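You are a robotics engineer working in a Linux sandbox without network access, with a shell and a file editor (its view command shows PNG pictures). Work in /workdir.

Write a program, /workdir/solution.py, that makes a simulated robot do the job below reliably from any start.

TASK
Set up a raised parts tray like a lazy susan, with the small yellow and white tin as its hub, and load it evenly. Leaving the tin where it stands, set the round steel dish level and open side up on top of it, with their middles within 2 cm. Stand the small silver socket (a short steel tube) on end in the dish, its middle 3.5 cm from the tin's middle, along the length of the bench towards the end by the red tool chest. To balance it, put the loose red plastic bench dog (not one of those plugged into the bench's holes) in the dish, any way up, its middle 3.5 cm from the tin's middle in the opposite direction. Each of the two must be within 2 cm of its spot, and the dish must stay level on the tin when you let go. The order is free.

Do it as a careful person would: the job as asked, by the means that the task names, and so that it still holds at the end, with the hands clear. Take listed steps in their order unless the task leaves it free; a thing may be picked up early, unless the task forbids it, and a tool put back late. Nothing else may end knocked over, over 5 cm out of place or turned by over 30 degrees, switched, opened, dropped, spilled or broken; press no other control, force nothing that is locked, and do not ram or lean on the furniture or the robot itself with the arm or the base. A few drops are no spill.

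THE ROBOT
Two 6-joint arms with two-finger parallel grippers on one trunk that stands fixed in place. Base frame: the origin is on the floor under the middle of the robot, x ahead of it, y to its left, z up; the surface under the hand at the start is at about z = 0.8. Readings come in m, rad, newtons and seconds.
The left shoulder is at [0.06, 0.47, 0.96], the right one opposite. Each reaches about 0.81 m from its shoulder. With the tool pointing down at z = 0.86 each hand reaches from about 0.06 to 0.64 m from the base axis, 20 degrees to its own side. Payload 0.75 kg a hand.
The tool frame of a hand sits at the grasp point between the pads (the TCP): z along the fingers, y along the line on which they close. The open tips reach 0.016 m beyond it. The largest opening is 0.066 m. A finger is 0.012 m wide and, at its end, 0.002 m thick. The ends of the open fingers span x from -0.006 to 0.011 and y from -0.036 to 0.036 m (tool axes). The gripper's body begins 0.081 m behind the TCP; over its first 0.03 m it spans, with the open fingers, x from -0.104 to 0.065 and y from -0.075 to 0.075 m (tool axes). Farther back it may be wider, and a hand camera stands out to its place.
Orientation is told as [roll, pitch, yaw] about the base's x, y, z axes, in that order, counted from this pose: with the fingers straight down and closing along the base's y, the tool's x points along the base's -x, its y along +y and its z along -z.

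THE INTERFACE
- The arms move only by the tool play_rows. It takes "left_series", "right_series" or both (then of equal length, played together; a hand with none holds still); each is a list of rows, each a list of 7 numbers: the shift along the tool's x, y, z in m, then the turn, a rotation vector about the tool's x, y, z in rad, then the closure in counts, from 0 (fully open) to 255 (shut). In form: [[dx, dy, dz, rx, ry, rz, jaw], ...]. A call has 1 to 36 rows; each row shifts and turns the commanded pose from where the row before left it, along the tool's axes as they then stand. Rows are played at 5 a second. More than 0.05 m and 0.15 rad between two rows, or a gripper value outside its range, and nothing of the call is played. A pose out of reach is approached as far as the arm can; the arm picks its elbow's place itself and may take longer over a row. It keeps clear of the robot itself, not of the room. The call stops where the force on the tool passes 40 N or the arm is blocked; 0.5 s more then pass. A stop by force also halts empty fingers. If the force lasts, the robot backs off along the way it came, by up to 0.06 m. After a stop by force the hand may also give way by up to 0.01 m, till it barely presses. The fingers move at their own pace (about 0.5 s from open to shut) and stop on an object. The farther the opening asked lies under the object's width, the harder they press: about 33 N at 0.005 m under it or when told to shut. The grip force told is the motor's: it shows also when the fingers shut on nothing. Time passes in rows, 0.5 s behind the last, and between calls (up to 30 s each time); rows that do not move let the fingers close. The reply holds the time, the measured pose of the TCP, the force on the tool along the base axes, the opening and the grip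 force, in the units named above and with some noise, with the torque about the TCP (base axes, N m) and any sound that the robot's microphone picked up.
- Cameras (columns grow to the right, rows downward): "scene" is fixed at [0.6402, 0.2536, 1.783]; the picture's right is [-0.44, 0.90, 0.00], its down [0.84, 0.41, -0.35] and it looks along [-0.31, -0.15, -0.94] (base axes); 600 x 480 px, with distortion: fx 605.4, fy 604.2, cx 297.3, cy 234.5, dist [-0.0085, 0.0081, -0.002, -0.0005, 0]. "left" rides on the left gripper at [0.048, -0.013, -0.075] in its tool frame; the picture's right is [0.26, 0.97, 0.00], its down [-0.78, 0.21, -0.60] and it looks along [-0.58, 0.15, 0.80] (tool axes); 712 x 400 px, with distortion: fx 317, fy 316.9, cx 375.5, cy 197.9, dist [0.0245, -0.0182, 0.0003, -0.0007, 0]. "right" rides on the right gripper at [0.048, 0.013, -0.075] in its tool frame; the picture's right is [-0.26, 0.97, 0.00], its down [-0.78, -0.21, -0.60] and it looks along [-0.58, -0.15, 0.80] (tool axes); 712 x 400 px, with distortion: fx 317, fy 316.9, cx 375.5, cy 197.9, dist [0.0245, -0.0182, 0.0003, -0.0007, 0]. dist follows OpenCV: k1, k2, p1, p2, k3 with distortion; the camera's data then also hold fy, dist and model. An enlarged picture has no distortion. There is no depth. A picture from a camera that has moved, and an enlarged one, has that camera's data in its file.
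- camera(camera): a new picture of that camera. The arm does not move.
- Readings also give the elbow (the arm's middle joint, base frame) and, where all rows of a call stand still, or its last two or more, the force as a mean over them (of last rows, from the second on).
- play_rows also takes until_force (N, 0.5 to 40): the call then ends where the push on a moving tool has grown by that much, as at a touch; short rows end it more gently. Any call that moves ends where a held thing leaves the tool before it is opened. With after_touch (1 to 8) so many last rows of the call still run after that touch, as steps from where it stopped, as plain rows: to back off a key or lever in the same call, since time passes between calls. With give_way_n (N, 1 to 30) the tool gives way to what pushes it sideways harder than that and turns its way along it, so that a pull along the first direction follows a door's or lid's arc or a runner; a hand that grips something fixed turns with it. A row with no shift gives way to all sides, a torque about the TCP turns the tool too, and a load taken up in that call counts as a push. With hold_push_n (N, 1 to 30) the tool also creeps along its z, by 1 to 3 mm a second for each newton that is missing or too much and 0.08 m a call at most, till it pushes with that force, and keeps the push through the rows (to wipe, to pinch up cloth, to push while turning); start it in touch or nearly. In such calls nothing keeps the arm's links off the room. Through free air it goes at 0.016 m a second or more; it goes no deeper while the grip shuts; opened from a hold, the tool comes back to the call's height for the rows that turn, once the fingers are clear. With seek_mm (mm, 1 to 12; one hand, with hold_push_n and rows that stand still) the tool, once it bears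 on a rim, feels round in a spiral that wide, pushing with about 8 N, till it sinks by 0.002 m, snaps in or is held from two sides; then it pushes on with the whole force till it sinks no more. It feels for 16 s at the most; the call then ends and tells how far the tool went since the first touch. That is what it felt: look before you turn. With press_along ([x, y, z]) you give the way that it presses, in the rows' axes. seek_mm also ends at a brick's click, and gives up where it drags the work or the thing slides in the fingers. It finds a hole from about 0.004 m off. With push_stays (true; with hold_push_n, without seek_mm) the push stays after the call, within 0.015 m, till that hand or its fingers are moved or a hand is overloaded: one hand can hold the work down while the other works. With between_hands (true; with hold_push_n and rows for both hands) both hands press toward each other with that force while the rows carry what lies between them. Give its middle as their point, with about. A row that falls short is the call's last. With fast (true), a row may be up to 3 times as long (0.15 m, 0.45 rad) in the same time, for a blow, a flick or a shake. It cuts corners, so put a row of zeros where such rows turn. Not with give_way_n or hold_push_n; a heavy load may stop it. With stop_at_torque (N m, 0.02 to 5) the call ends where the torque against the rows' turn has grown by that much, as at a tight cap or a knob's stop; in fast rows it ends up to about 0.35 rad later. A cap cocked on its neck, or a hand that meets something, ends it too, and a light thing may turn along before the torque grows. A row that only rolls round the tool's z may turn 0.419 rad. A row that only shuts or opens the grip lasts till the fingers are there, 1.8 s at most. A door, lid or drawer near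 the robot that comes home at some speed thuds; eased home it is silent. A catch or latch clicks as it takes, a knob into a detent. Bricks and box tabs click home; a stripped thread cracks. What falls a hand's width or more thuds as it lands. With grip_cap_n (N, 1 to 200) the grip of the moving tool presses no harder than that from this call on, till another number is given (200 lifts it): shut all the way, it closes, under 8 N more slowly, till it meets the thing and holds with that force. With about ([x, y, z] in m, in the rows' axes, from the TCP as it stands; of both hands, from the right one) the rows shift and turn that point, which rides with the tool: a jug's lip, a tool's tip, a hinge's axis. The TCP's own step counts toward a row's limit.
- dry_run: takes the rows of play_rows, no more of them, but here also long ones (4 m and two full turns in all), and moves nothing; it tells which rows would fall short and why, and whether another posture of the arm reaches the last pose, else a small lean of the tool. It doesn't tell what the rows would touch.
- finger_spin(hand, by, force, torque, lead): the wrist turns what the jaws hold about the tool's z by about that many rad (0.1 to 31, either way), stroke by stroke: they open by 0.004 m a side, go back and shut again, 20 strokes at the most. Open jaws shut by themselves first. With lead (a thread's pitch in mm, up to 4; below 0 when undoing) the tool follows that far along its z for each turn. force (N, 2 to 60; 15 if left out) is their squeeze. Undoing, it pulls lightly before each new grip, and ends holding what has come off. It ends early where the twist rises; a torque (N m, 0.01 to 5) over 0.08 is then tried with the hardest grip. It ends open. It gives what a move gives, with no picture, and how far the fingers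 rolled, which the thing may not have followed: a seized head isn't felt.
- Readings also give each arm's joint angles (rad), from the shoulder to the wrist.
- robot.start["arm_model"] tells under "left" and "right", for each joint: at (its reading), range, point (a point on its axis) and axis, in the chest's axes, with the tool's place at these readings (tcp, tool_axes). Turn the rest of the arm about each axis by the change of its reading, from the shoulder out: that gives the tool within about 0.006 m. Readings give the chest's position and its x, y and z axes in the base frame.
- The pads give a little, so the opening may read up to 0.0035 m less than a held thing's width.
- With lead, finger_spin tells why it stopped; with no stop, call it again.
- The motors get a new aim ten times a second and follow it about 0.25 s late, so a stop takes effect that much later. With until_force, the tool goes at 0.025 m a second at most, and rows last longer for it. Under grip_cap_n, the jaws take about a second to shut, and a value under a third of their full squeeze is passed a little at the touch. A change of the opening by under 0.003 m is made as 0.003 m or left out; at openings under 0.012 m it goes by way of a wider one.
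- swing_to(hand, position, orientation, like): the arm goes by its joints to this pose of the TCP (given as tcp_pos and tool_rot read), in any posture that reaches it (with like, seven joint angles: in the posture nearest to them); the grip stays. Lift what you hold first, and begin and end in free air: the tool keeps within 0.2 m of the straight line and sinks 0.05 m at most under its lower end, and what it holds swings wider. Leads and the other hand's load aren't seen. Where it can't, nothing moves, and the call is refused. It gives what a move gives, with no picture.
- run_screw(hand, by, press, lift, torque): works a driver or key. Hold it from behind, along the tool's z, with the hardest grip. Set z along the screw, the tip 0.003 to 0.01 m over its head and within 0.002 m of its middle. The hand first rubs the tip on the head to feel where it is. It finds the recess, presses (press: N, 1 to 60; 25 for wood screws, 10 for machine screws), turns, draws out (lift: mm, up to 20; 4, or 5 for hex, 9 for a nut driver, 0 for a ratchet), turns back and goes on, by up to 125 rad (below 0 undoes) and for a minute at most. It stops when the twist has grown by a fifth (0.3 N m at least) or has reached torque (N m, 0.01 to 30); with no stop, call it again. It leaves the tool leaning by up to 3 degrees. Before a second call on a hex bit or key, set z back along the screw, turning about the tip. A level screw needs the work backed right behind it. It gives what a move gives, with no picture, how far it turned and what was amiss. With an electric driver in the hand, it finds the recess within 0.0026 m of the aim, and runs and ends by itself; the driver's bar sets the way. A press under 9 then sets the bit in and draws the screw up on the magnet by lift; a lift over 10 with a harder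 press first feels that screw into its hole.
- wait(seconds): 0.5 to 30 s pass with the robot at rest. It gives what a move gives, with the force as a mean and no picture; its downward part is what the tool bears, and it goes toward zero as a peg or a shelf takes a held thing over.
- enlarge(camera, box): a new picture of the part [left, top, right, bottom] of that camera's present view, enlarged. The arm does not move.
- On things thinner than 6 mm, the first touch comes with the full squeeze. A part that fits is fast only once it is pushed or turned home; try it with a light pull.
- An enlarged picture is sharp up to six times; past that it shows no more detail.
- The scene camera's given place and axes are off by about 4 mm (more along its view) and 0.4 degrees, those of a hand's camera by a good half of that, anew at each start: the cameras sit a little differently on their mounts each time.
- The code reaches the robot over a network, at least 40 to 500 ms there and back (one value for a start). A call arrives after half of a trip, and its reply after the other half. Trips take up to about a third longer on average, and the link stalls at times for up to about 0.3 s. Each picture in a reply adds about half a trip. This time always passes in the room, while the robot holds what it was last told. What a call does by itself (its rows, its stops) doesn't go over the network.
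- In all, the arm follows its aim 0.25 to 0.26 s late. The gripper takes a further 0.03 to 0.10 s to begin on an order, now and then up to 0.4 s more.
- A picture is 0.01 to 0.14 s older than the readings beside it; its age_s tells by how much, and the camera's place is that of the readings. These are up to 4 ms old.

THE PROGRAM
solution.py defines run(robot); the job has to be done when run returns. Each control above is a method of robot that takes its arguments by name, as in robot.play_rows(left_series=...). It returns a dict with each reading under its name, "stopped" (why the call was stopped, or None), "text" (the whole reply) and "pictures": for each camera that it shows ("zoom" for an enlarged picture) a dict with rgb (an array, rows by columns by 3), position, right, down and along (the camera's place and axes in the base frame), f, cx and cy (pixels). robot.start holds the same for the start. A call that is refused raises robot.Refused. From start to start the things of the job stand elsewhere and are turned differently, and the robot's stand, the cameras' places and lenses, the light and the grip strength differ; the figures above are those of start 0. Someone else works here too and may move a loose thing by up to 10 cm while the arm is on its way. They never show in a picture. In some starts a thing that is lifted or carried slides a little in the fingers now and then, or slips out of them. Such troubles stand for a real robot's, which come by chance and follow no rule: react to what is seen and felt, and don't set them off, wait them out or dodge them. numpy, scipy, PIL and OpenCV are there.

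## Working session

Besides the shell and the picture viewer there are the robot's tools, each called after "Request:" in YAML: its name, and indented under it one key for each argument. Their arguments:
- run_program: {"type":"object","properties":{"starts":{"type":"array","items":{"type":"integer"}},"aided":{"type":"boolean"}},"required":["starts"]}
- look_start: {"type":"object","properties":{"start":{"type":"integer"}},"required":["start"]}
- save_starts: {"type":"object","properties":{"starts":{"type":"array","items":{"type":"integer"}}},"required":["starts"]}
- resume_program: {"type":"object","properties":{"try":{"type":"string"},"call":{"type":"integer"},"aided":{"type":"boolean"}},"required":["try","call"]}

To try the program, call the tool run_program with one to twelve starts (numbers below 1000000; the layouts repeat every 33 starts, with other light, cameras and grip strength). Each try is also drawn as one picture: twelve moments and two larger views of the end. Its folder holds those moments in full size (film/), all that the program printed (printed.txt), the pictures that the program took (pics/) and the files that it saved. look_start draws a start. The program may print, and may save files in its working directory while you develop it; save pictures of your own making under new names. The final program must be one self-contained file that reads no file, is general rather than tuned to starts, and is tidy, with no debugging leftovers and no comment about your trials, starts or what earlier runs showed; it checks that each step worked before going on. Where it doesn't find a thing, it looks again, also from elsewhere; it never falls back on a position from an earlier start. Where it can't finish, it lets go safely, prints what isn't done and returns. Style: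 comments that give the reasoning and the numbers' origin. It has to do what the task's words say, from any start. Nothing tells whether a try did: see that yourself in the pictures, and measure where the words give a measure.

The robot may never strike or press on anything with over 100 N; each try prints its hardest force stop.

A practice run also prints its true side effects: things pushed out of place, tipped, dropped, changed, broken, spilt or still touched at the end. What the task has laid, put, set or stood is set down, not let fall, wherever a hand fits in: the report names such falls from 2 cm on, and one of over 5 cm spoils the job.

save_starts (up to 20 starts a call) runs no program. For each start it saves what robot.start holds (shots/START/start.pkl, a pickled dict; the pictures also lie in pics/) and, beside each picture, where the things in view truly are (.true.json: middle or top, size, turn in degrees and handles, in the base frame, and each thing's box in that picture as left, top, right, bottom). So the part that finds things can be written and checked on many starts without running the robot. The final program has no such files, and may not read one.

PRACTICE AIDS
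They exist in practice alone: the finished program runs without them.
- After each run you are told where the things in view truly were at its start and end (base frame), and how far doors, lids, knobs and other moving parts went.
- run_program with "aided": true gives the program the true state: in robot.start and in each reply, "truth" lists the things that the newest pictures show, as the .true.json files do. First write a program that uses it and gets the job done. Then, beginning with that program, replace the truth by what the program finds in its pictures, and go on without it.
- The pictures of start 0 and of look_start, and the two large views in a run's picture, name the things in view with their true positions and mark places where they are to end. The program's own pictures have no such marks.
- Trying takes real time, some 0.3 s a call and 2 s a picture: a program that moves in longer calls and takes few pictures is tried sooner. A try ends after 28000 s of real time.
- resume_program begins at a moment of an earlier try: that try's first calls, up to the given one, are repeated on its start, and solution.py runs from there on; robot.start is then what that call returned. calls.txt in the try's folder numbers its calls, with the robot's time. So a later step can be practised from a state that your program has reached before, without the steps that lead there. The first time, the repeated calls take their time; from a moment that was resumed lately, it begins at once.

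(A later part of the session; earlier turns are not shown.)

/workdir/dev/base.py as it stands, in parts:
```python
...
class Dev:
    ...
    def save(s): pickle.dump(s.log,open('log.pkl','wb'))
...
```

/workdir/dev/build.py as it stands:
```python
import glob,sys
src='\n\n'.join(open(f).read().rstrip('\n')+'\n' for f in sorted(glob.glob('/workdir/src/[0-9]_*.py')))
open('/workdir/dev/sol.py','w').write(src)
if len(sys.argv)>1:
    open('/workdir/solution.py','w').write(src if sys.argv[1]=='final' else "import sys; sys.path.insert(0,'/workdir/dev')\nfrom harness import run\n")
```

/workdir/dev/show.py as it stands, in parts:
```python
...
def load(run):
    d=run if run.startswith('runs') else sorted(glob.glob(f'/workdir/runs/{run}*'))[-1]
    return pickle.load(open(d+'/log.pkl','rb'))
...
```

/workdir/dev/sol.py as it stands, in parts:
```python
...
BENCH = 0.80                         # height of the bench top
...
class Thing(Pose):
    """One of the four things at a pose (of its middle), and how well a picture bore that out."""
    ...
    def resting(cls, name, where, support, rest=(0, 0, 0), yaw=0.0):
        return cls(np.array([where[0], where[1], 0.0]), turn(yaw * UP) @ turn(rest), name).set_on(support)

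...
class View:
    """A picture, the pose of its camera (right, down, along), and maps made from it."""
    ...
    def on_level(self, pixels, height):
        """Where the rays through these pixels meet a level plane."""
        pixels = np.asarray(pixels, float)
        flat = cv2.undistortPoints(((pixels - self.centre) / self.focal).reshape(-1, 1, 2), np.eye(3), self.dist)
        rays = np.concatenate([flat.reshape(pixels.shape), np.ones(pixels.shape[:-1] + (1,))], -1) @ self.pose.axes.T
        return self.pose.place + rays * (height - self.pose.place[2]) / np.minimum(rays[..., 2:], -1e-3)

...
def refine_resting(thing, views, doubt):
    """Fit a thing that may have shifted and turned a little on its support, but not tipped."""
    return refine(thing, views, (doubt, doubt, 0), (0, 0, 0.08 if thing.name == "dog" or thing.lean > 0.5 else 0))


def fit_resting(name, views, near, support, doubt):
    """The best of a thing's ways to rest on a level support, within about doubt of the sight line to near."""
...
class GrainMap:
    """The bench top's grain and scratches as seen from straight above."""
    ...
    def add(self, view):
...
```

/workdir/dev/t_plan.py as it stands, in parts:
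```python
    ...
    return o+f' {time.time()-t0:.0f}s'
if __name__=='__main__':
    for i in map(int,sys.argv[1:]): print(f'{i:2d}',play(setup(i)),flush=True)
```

```bash
cd /workdir && python dev/build.py stub && cat solution.py && python - <<'E'
import json,glob
import numpy as np
for i in range(33):
    T={}
    for c in('left','right','scene'): T.update({t['name']:t for t in json.load(open(f'shots/{i}/pics/000_{c}.true.json'))['things']})
    print(i, {k[:12]:T[k]['centre'][:2] for k in T if 'crank' in k or 'pen' in k or 'jaw' in k}, [T[k].get('axis') for k in T if 'left vice crank' in k])
E
```

```text
import sys; sys.path.insert(0,'/workdir/dev')
from harness import run
0 {'left vice cr': [0.353, -0.051], 'marker pen': [0.6, 0.216]} [[-1.0, 0.0, 0.0]]
1 {'left vice cr': [0.353, -0.051], 'marker pen': [0.6, 0.216]} [[-1.0, 0.0, 0.0]]
2 {'left vice cr': [0.353, -0.001], 'marker pen': [0.6, 0.266], 'vice jaw': [0.676, -0.317]} [[-1.0, 0.0, 0.0]]
3 {'left vice cr': [0.353, -0.001], 'marker pen': [0.6, 0.266]} [[-1.0, 0.0, 0.0]]
4 {'left vice cr': [0.353, -0.001], 'marker pen': [0.6, 0.266]} [[-1.0, 0.0, 0.0]]
5 {'left vice cr': [0.353, 0.049], 'right vice c': [0.353, -0.582], 'vice jaw': [0.676, -0.267]} [[-1.0, 0.0, 0.0]]
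6 {'left vice cr': [0.403, -0.001], 'marker pen': [0.65, 0.266]} [[-1.0, 0.0, 0.0]]
7 {'left vice cr': [0.403, -0.001], 'marker pen': [0.65, 0.266]} [[-1.0, 0.0, 0.0]]
8 {'left vice cr': [0.353, 0.049], 'vice jaw': [0.676, -0.267]} [[-1.0, 0.0, 0.0]]
9 {'left vice cr': [0.353, -0.001], 'marker pen': [0.6, 0.266]} [[-1.0, 0.0, 0.0]]
10 {'left vice cr': [0.353, 0.049], 'marker pen': [0.6, 0.316], 'vice jaw': [0.676, -0.267]} [[-1.0, 0.0, 0.0]]
11 {'left vice cr': [0.353, -0.051], 'vice jaw': [0.676, -0.367], 'marker pen': [0.6, 0.216]} [[-1.0, 0.0, 0.0]]
12 {'left vice cr': [0.353, -0.051], 'marker pen': [0.6, 0.216], 'vice jaw': [0.676, -0.367], 'right vice c': [0.353, -0.682]} [[-1.0, 0.0, 0.0]]
13 {'left vice cr': [0.403, 0.049]} [[-1.0, 0.0, 0.0]]
14 {'left vice cr': [0.353, -0.101], 'marker pen': [0.6, 0.166]} [[-1.0, 0.0, 0.0]]
15 {'left vice cr': [0.353, -0.051], 'marker pen': [0.6, 0.216], 'vice jaw': [0.676, -0.367], 'right vice c': [0.353, -0.682]} [[-1.0, 0.0, 0.0]]
16 {'left vice cr': [0.353, -0.001]} [[-1.0, 0.0, 0.0]]
17 {'left vice cr': [0.353, -0.001], 'right vice c': [0.353, -0.632], 'vice jaw': [0.676, -0.317]} [[-1.0, 0.0, 0.0]]
18 {'left vice cr': [0.353, -0.051], 'vice jaw': [0.676, -0.367], 'marker pen': [0.6, 0.216]} [[-1.0, 0.0, 0.0]]
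19 {'left vice cr': [0.353, 0.049], 'marker pen': [0.6, 0.316]} [[-1.0, 0.0, 0.0]]
20 {'left vice cr': [0.353, -0.051], 'marker pen': [0.6, 0.216]} [[-1.0, 0.0, 0.0]]
21 {'left vice cr': [0.403, -0.001]} [[-1.0, 0.0, 0.0]]
22 {'left vice cr': [0.353, 0.049], 'marker pen': [0.6, 0.316]} [[-1.0, 0.0, 0.0]]
23 {'left vice cr': [0.353, 0.049], 'marker pen': [0.6, 0.316], 'vice jaw': [0.676, -0.267]} [[-1.0, 0.0, 0.0]]
24 {'left vice cr': [0.353, -0.051], 'marker pen': [0.6, 0.216]} [[-1.0, 0.0, 0.0]]
25 {'left vice cr': [0.353, -0.001], 'marker pen': [0.6, 0.266], 'vice jaw': [0.676, -0.317]} [[-1.0, 0.0, 0.0]]
26 {'left vice cr': [0.353, -0.001], 'marker pen': [0.6, 0.266]} [[-1.0, 0.0, 0.0]]
27 {'left vice cr': [0.403, -0.001], 'marker pen': [0.65, 0.266]} [[-1.0, 0.0, 0.0]]
28 {'left vice cr': [0.403, 0.049], 'right vice c': [0.403, -0.582], 'vice jaw': [0.726, -0.267]} [[-1.0, 0.0, 0.0]]
29 {'left vice cr': [0.353, 0.049], 'marker pen': [0.6, 0.316]} [[-1.0, 0.0, 0.0]]
30 {'left vice cr': [0.353, 0.049], 'marker pen': [0.6, 0.316]} [[-1.0, 0.0, 0.0]]
31 {'left vice cr': [0.353, -0.001], 'marker pen': [0.6, 0.266]} [[-1.0, 0.0, 0.0]]
32 {'left vice cr': [0.353, -0.051], 'marker pen': [0.6, 0.216]} [[-1.0, 0.0, 0.0]]
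```

Request:
run_program:
  starts: [32]
  aided: true

```text
start 32: the program ran to its end; ended at 227 s after 157 calls; force stops 0; side effects: none; picture: runs/033_start32/film.png
truly, at the start (base frame, m): steel parts dish middle [0.401, 0.243, 0.821], turned -47.0 degrees; small wax polish tin middle [0.387, -0.01, 0.836], turned -90.0 degrees; thirteen millimetre socket middle [0.473, -0.21, 0.814], turned 125.0 degrees; bench dog middle [0.313, -0.029, 0.82], turned 81.0 degrees; left vice crank middle [0.353, -0.051, 0.739], turned to 0.0 degrees (shut -144.0, open 4680.0); marker cap middle [0.605, 0.165, 0.81], turned 5.0 degrees; marker pen middle [0.6, 0.216, 0.809], turned 5.0 degrees; sanding block middle [0.625, 0.355, 0.815], turned -82.0 degrees
truly, at the end (base frame, m): steel parts dish middle [0.389, -0.012, 0.893], turned -67.0 degrees; small wax polish tin middle [0.388, -0.011, 0.836], turned -91.0 degrees; thirteen millimetre socket middle [0.386, 0.026, 0.9], turned 133.0 degrees; bench dog middle [0.386, -0.045, 0.906], turned 75.0 degrees
truly, parts that move: left vice crank turns from -144 (shut) to 4680 (open) degrees: 0 at the start, 0 to 0 on the way, 0 at the end; vice jaw slides from -2 (shut) to 65 (open) mm: 0 at the start, 0 to 0 on the way, 0 at the end
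The dish is on the tin, with the socket and the dog at their spots.
sim 225s real 311s cpu 53s pics 60
```

```bash
cd /workdir && cat > /tmp/ph.py <<'E'
import sys; sys.path.insert(0,'/workdir/dev')
from sol import *
import json,glob
from PIL import Image
np.set_printoptions(precision=3,suppress=True)
def load(d,n):
    p=json.load(open(f'{d}/pics/{n}.json')); p['rgb']=np.array(Image.open(f'{d}/pics/{n}.png').convert('RGB')); return View(p)
d='runs/031_start32'
names=[f.split('/')[-1][:-4] for f in sorted(glob.glob(d+'/pics/*zoom.png'))]
S=[]
for n in names[:48]:
    v=load(d,n); c=v.on_level([v.width/2,v.height/2],0.82)
    print(n,round(v.focal[0]),c)
dog=Thing.resting('dog',[.313,-.029],BENCH,yaw=np.radians(81))
for n in ['039_zoom','047_zoom','048_zoom','049_zoom','051_zoom','123_zoom']:
    v=load(d,n); c=v.on_level([v.width/2,v.height/2],0.82)
    b=fit_resting('dog',[v],c,BENCH,.005); s=refine_resting(dog,[v],.004)
    print(n,'best',b.place,round(b.fit,2),'same',s.place,round(s.fit,2))
    S.append(cv2.resize(v.rgb.astype(np.uint8),(400,320)))
Image.fromarray(np.vstack([np.hstack(S[:3]),np.hstack(S[3:])])).save('/tmp/ph.png')
E
python /tmp/ph.py
```

```text
003_zoom 1423 [ 0.052 -0.205  0.82 ]
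004_zoom 1416 [ 0.279 -0.392  0.82 ]
005_zoom 1428 [0.079 0.308 0.82 ]
006_zoom 1426 [0.322 0.066 0.82 ]
007_zoom 1416 [ 0.529 -0.141  0.82 ]
008_zoom 1426 [0.374 0.605 0.82 ]
009_zoom 1421 [0.593 0.338 0.82 ]
011_zoom 1413 [0.781 0.112 0.82 ]
012_zoom 1728 [0.402 0.259 0.82 ]
013_zoom 2954 [ 0.387 -0.001  0.82 ]
014_zoom 2957 [ 0.315 -0.024  0.82 ]
015_zoom 2942 [ 0.474 -0.207  0.82 ]
037_zoom 1728 [0.405 0.25  0.82 ]
038_zoom 2954 [ 0.387 -0.004  0.82 ]
039_zoom 2957 [ 0.315 -0.024  0.82 ]
040_zoom 1423 [ 0.052 -0.205  0.82 ]
041_zoom 1416 [ 0.279 -0.392  0.82 ]
042_zoom 1428 [0.079 0.308 0.82 ]
043_zoom 1426 [0.322 0.066 0.82 ]
044_zoom 1416 [ 0.529 -0.141  0.82 ]
045_zoom 1426 [0.374 0.605 0.82 ]
046_zoom 1421 [0.593 0.338 0.82 ]
047_zoom 1413 [0.781 0.112 0.82 ]
048_zoom 2960 [0.433 0.712 0.82 ]
049_zoom 2957 [0.477 0.655 0.82 ]
051_zoom 2933 [ 0.269 -0.505  0.82 ]
080_zoom 2942 [ 0.476 -0.206  0.82 ]
096_zoom 1728 [0.405 0.256 0.82 ]
100_zoom 1728 [0.392 0.193 0.82 ]
101_zoom 2957 [0.383 0.    0.82 ]
104_zoom 1726 [0.371 0.009 0.82 ]
122_zoom 1724 [0.382 0.003 0.82 ]
123_zoom 2933 [ 0.269 -0.505  0.82 ]
124_zoom 2942 [ 0.476 -0.206  0.82 ]
139_zoom 1726 [0.381 0.002 0.82 ]
140_zoom 2933 [ 0.269 -0.505  0.82 ]
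141_zoom 2942 [ 0.476 -0.206  0.82 ]
151_zoom 1726 [0.381 0.002 0.82 ]
152_zoom 2933 [ 0.269 -0.505  0.82 ]
153_zoom 2942 [ 0.476 -0.206  0.82 ]
161_zoom 1726 [0.381 0.002 0.82 ]
162_zoom 2933 [ 0.269 -0.505  0.82 ]
164_zoom 2942 [ 0.476 -0.206  0.82 ]
172_zoom 1726 [0.381 0.002 0.82 ]
173_zoom 2933 [ 0.269 -0.505  0.82 ]
174_zoom 2942 [ 0.476 -0.206  0.82 ]
182_zoom 1726 [0.381 0.002 0.82 ]
183_zoom 2933 [ 0.269 -0.505  0.82 ]
039_zoom best [ 0.308 -0.024  0.822] 0.09 same [ 0.3   -0.021  0.821] 0.12
047_zoom best [0.807 0.098 0.814] 0.14 same [ 0.313 -0.029  0.821] 0.0
048_zoom best [0.492 0.765 0.814] 0.47 same [ 0.313 -0.029  0.821] 0.0
049_zoom best [0.474 0.645 0.818] 0.01 same [ 0.313 -0.029  0.821] 0.0
051_zoom best [ 0.29  -0.401  0.814] 0.13 same [ 0.313 -0.029  0.821] 0.0
123_zoom best [ 0.288 -0.394  0.814] 0.24 same [ 0.313 -0.029  0.821] 0.0
```

View /tmp/ph.png

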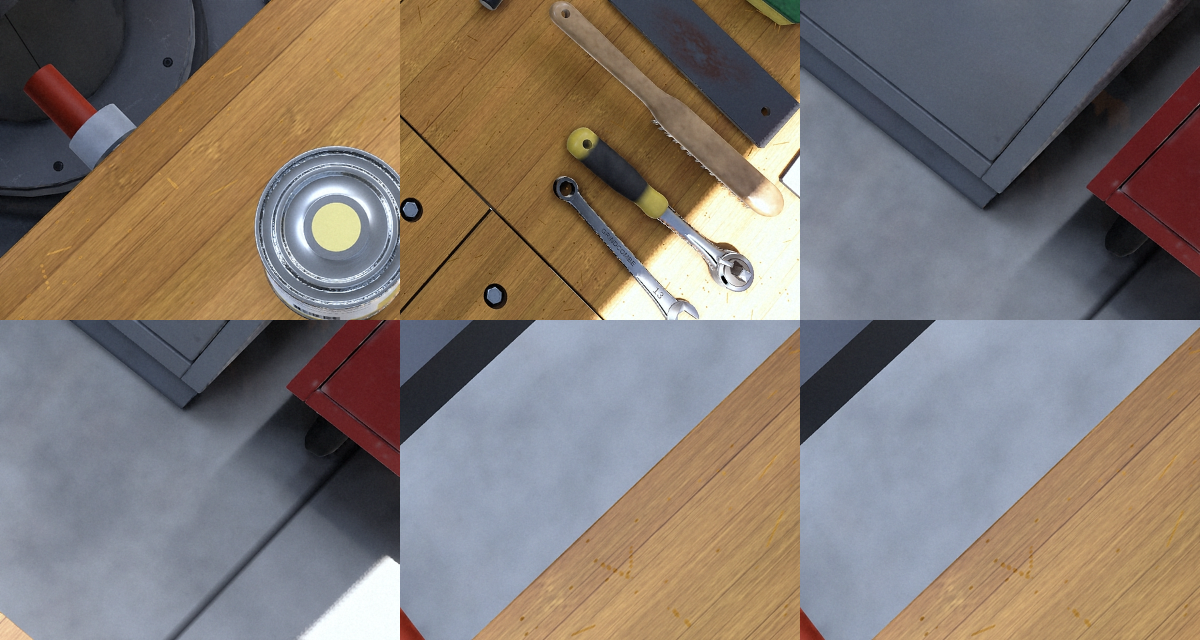

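```bash
cd /workdir && cat > dev/t_map.py <<'E'
import sys; sys.path.insert(0,'/workdir/dev')
from sol import *
import json,glob
from PIL import Image
def load(f):
    p=json.load(open(f[:-4]+'.json')); p['rgb']=np.array(Image.open(f).convert('RGB')); return View(p)
def first_tiles(d):
    f0=json.load(open(d+'/pics/000_scene.json'))['f']; out=[]
    for f in sorted(glob.glob(d+'/pics/*zoom.png')):
        v=load(f)
        if v.focal[0]>3.2*f0: break
        out.append(v)
    return out
if __name__=='__main__':
    S=[]
    for d in sorted(glob.glob('runs/029*')+glob.glob('runs/03[01]*'))[:12]:
        g=GrainMap()
        for v in first_tiles(d): g.add(v)
        im=cv2.resize(g.known.astype(np.uint8)*255,(600,267),interpolation=cv2.INTER_AREA); im=np.dstack([im]*3)
        for x in (.27,.32,.54,.59): im[int((x-.15)/.003),::4]=(255,0,0)
        cv2.putText(im,d[-7:],(5,20),0,.6,(0,255,0),2); S.append(im[:230])
    Image.fromarray(np.vstack([np.hstack(S[i:i+3]) for i in range(0,12,3)])).save('/tmp/maps.png')
E
python dev/t_map.py
```

```text
(no output)
```

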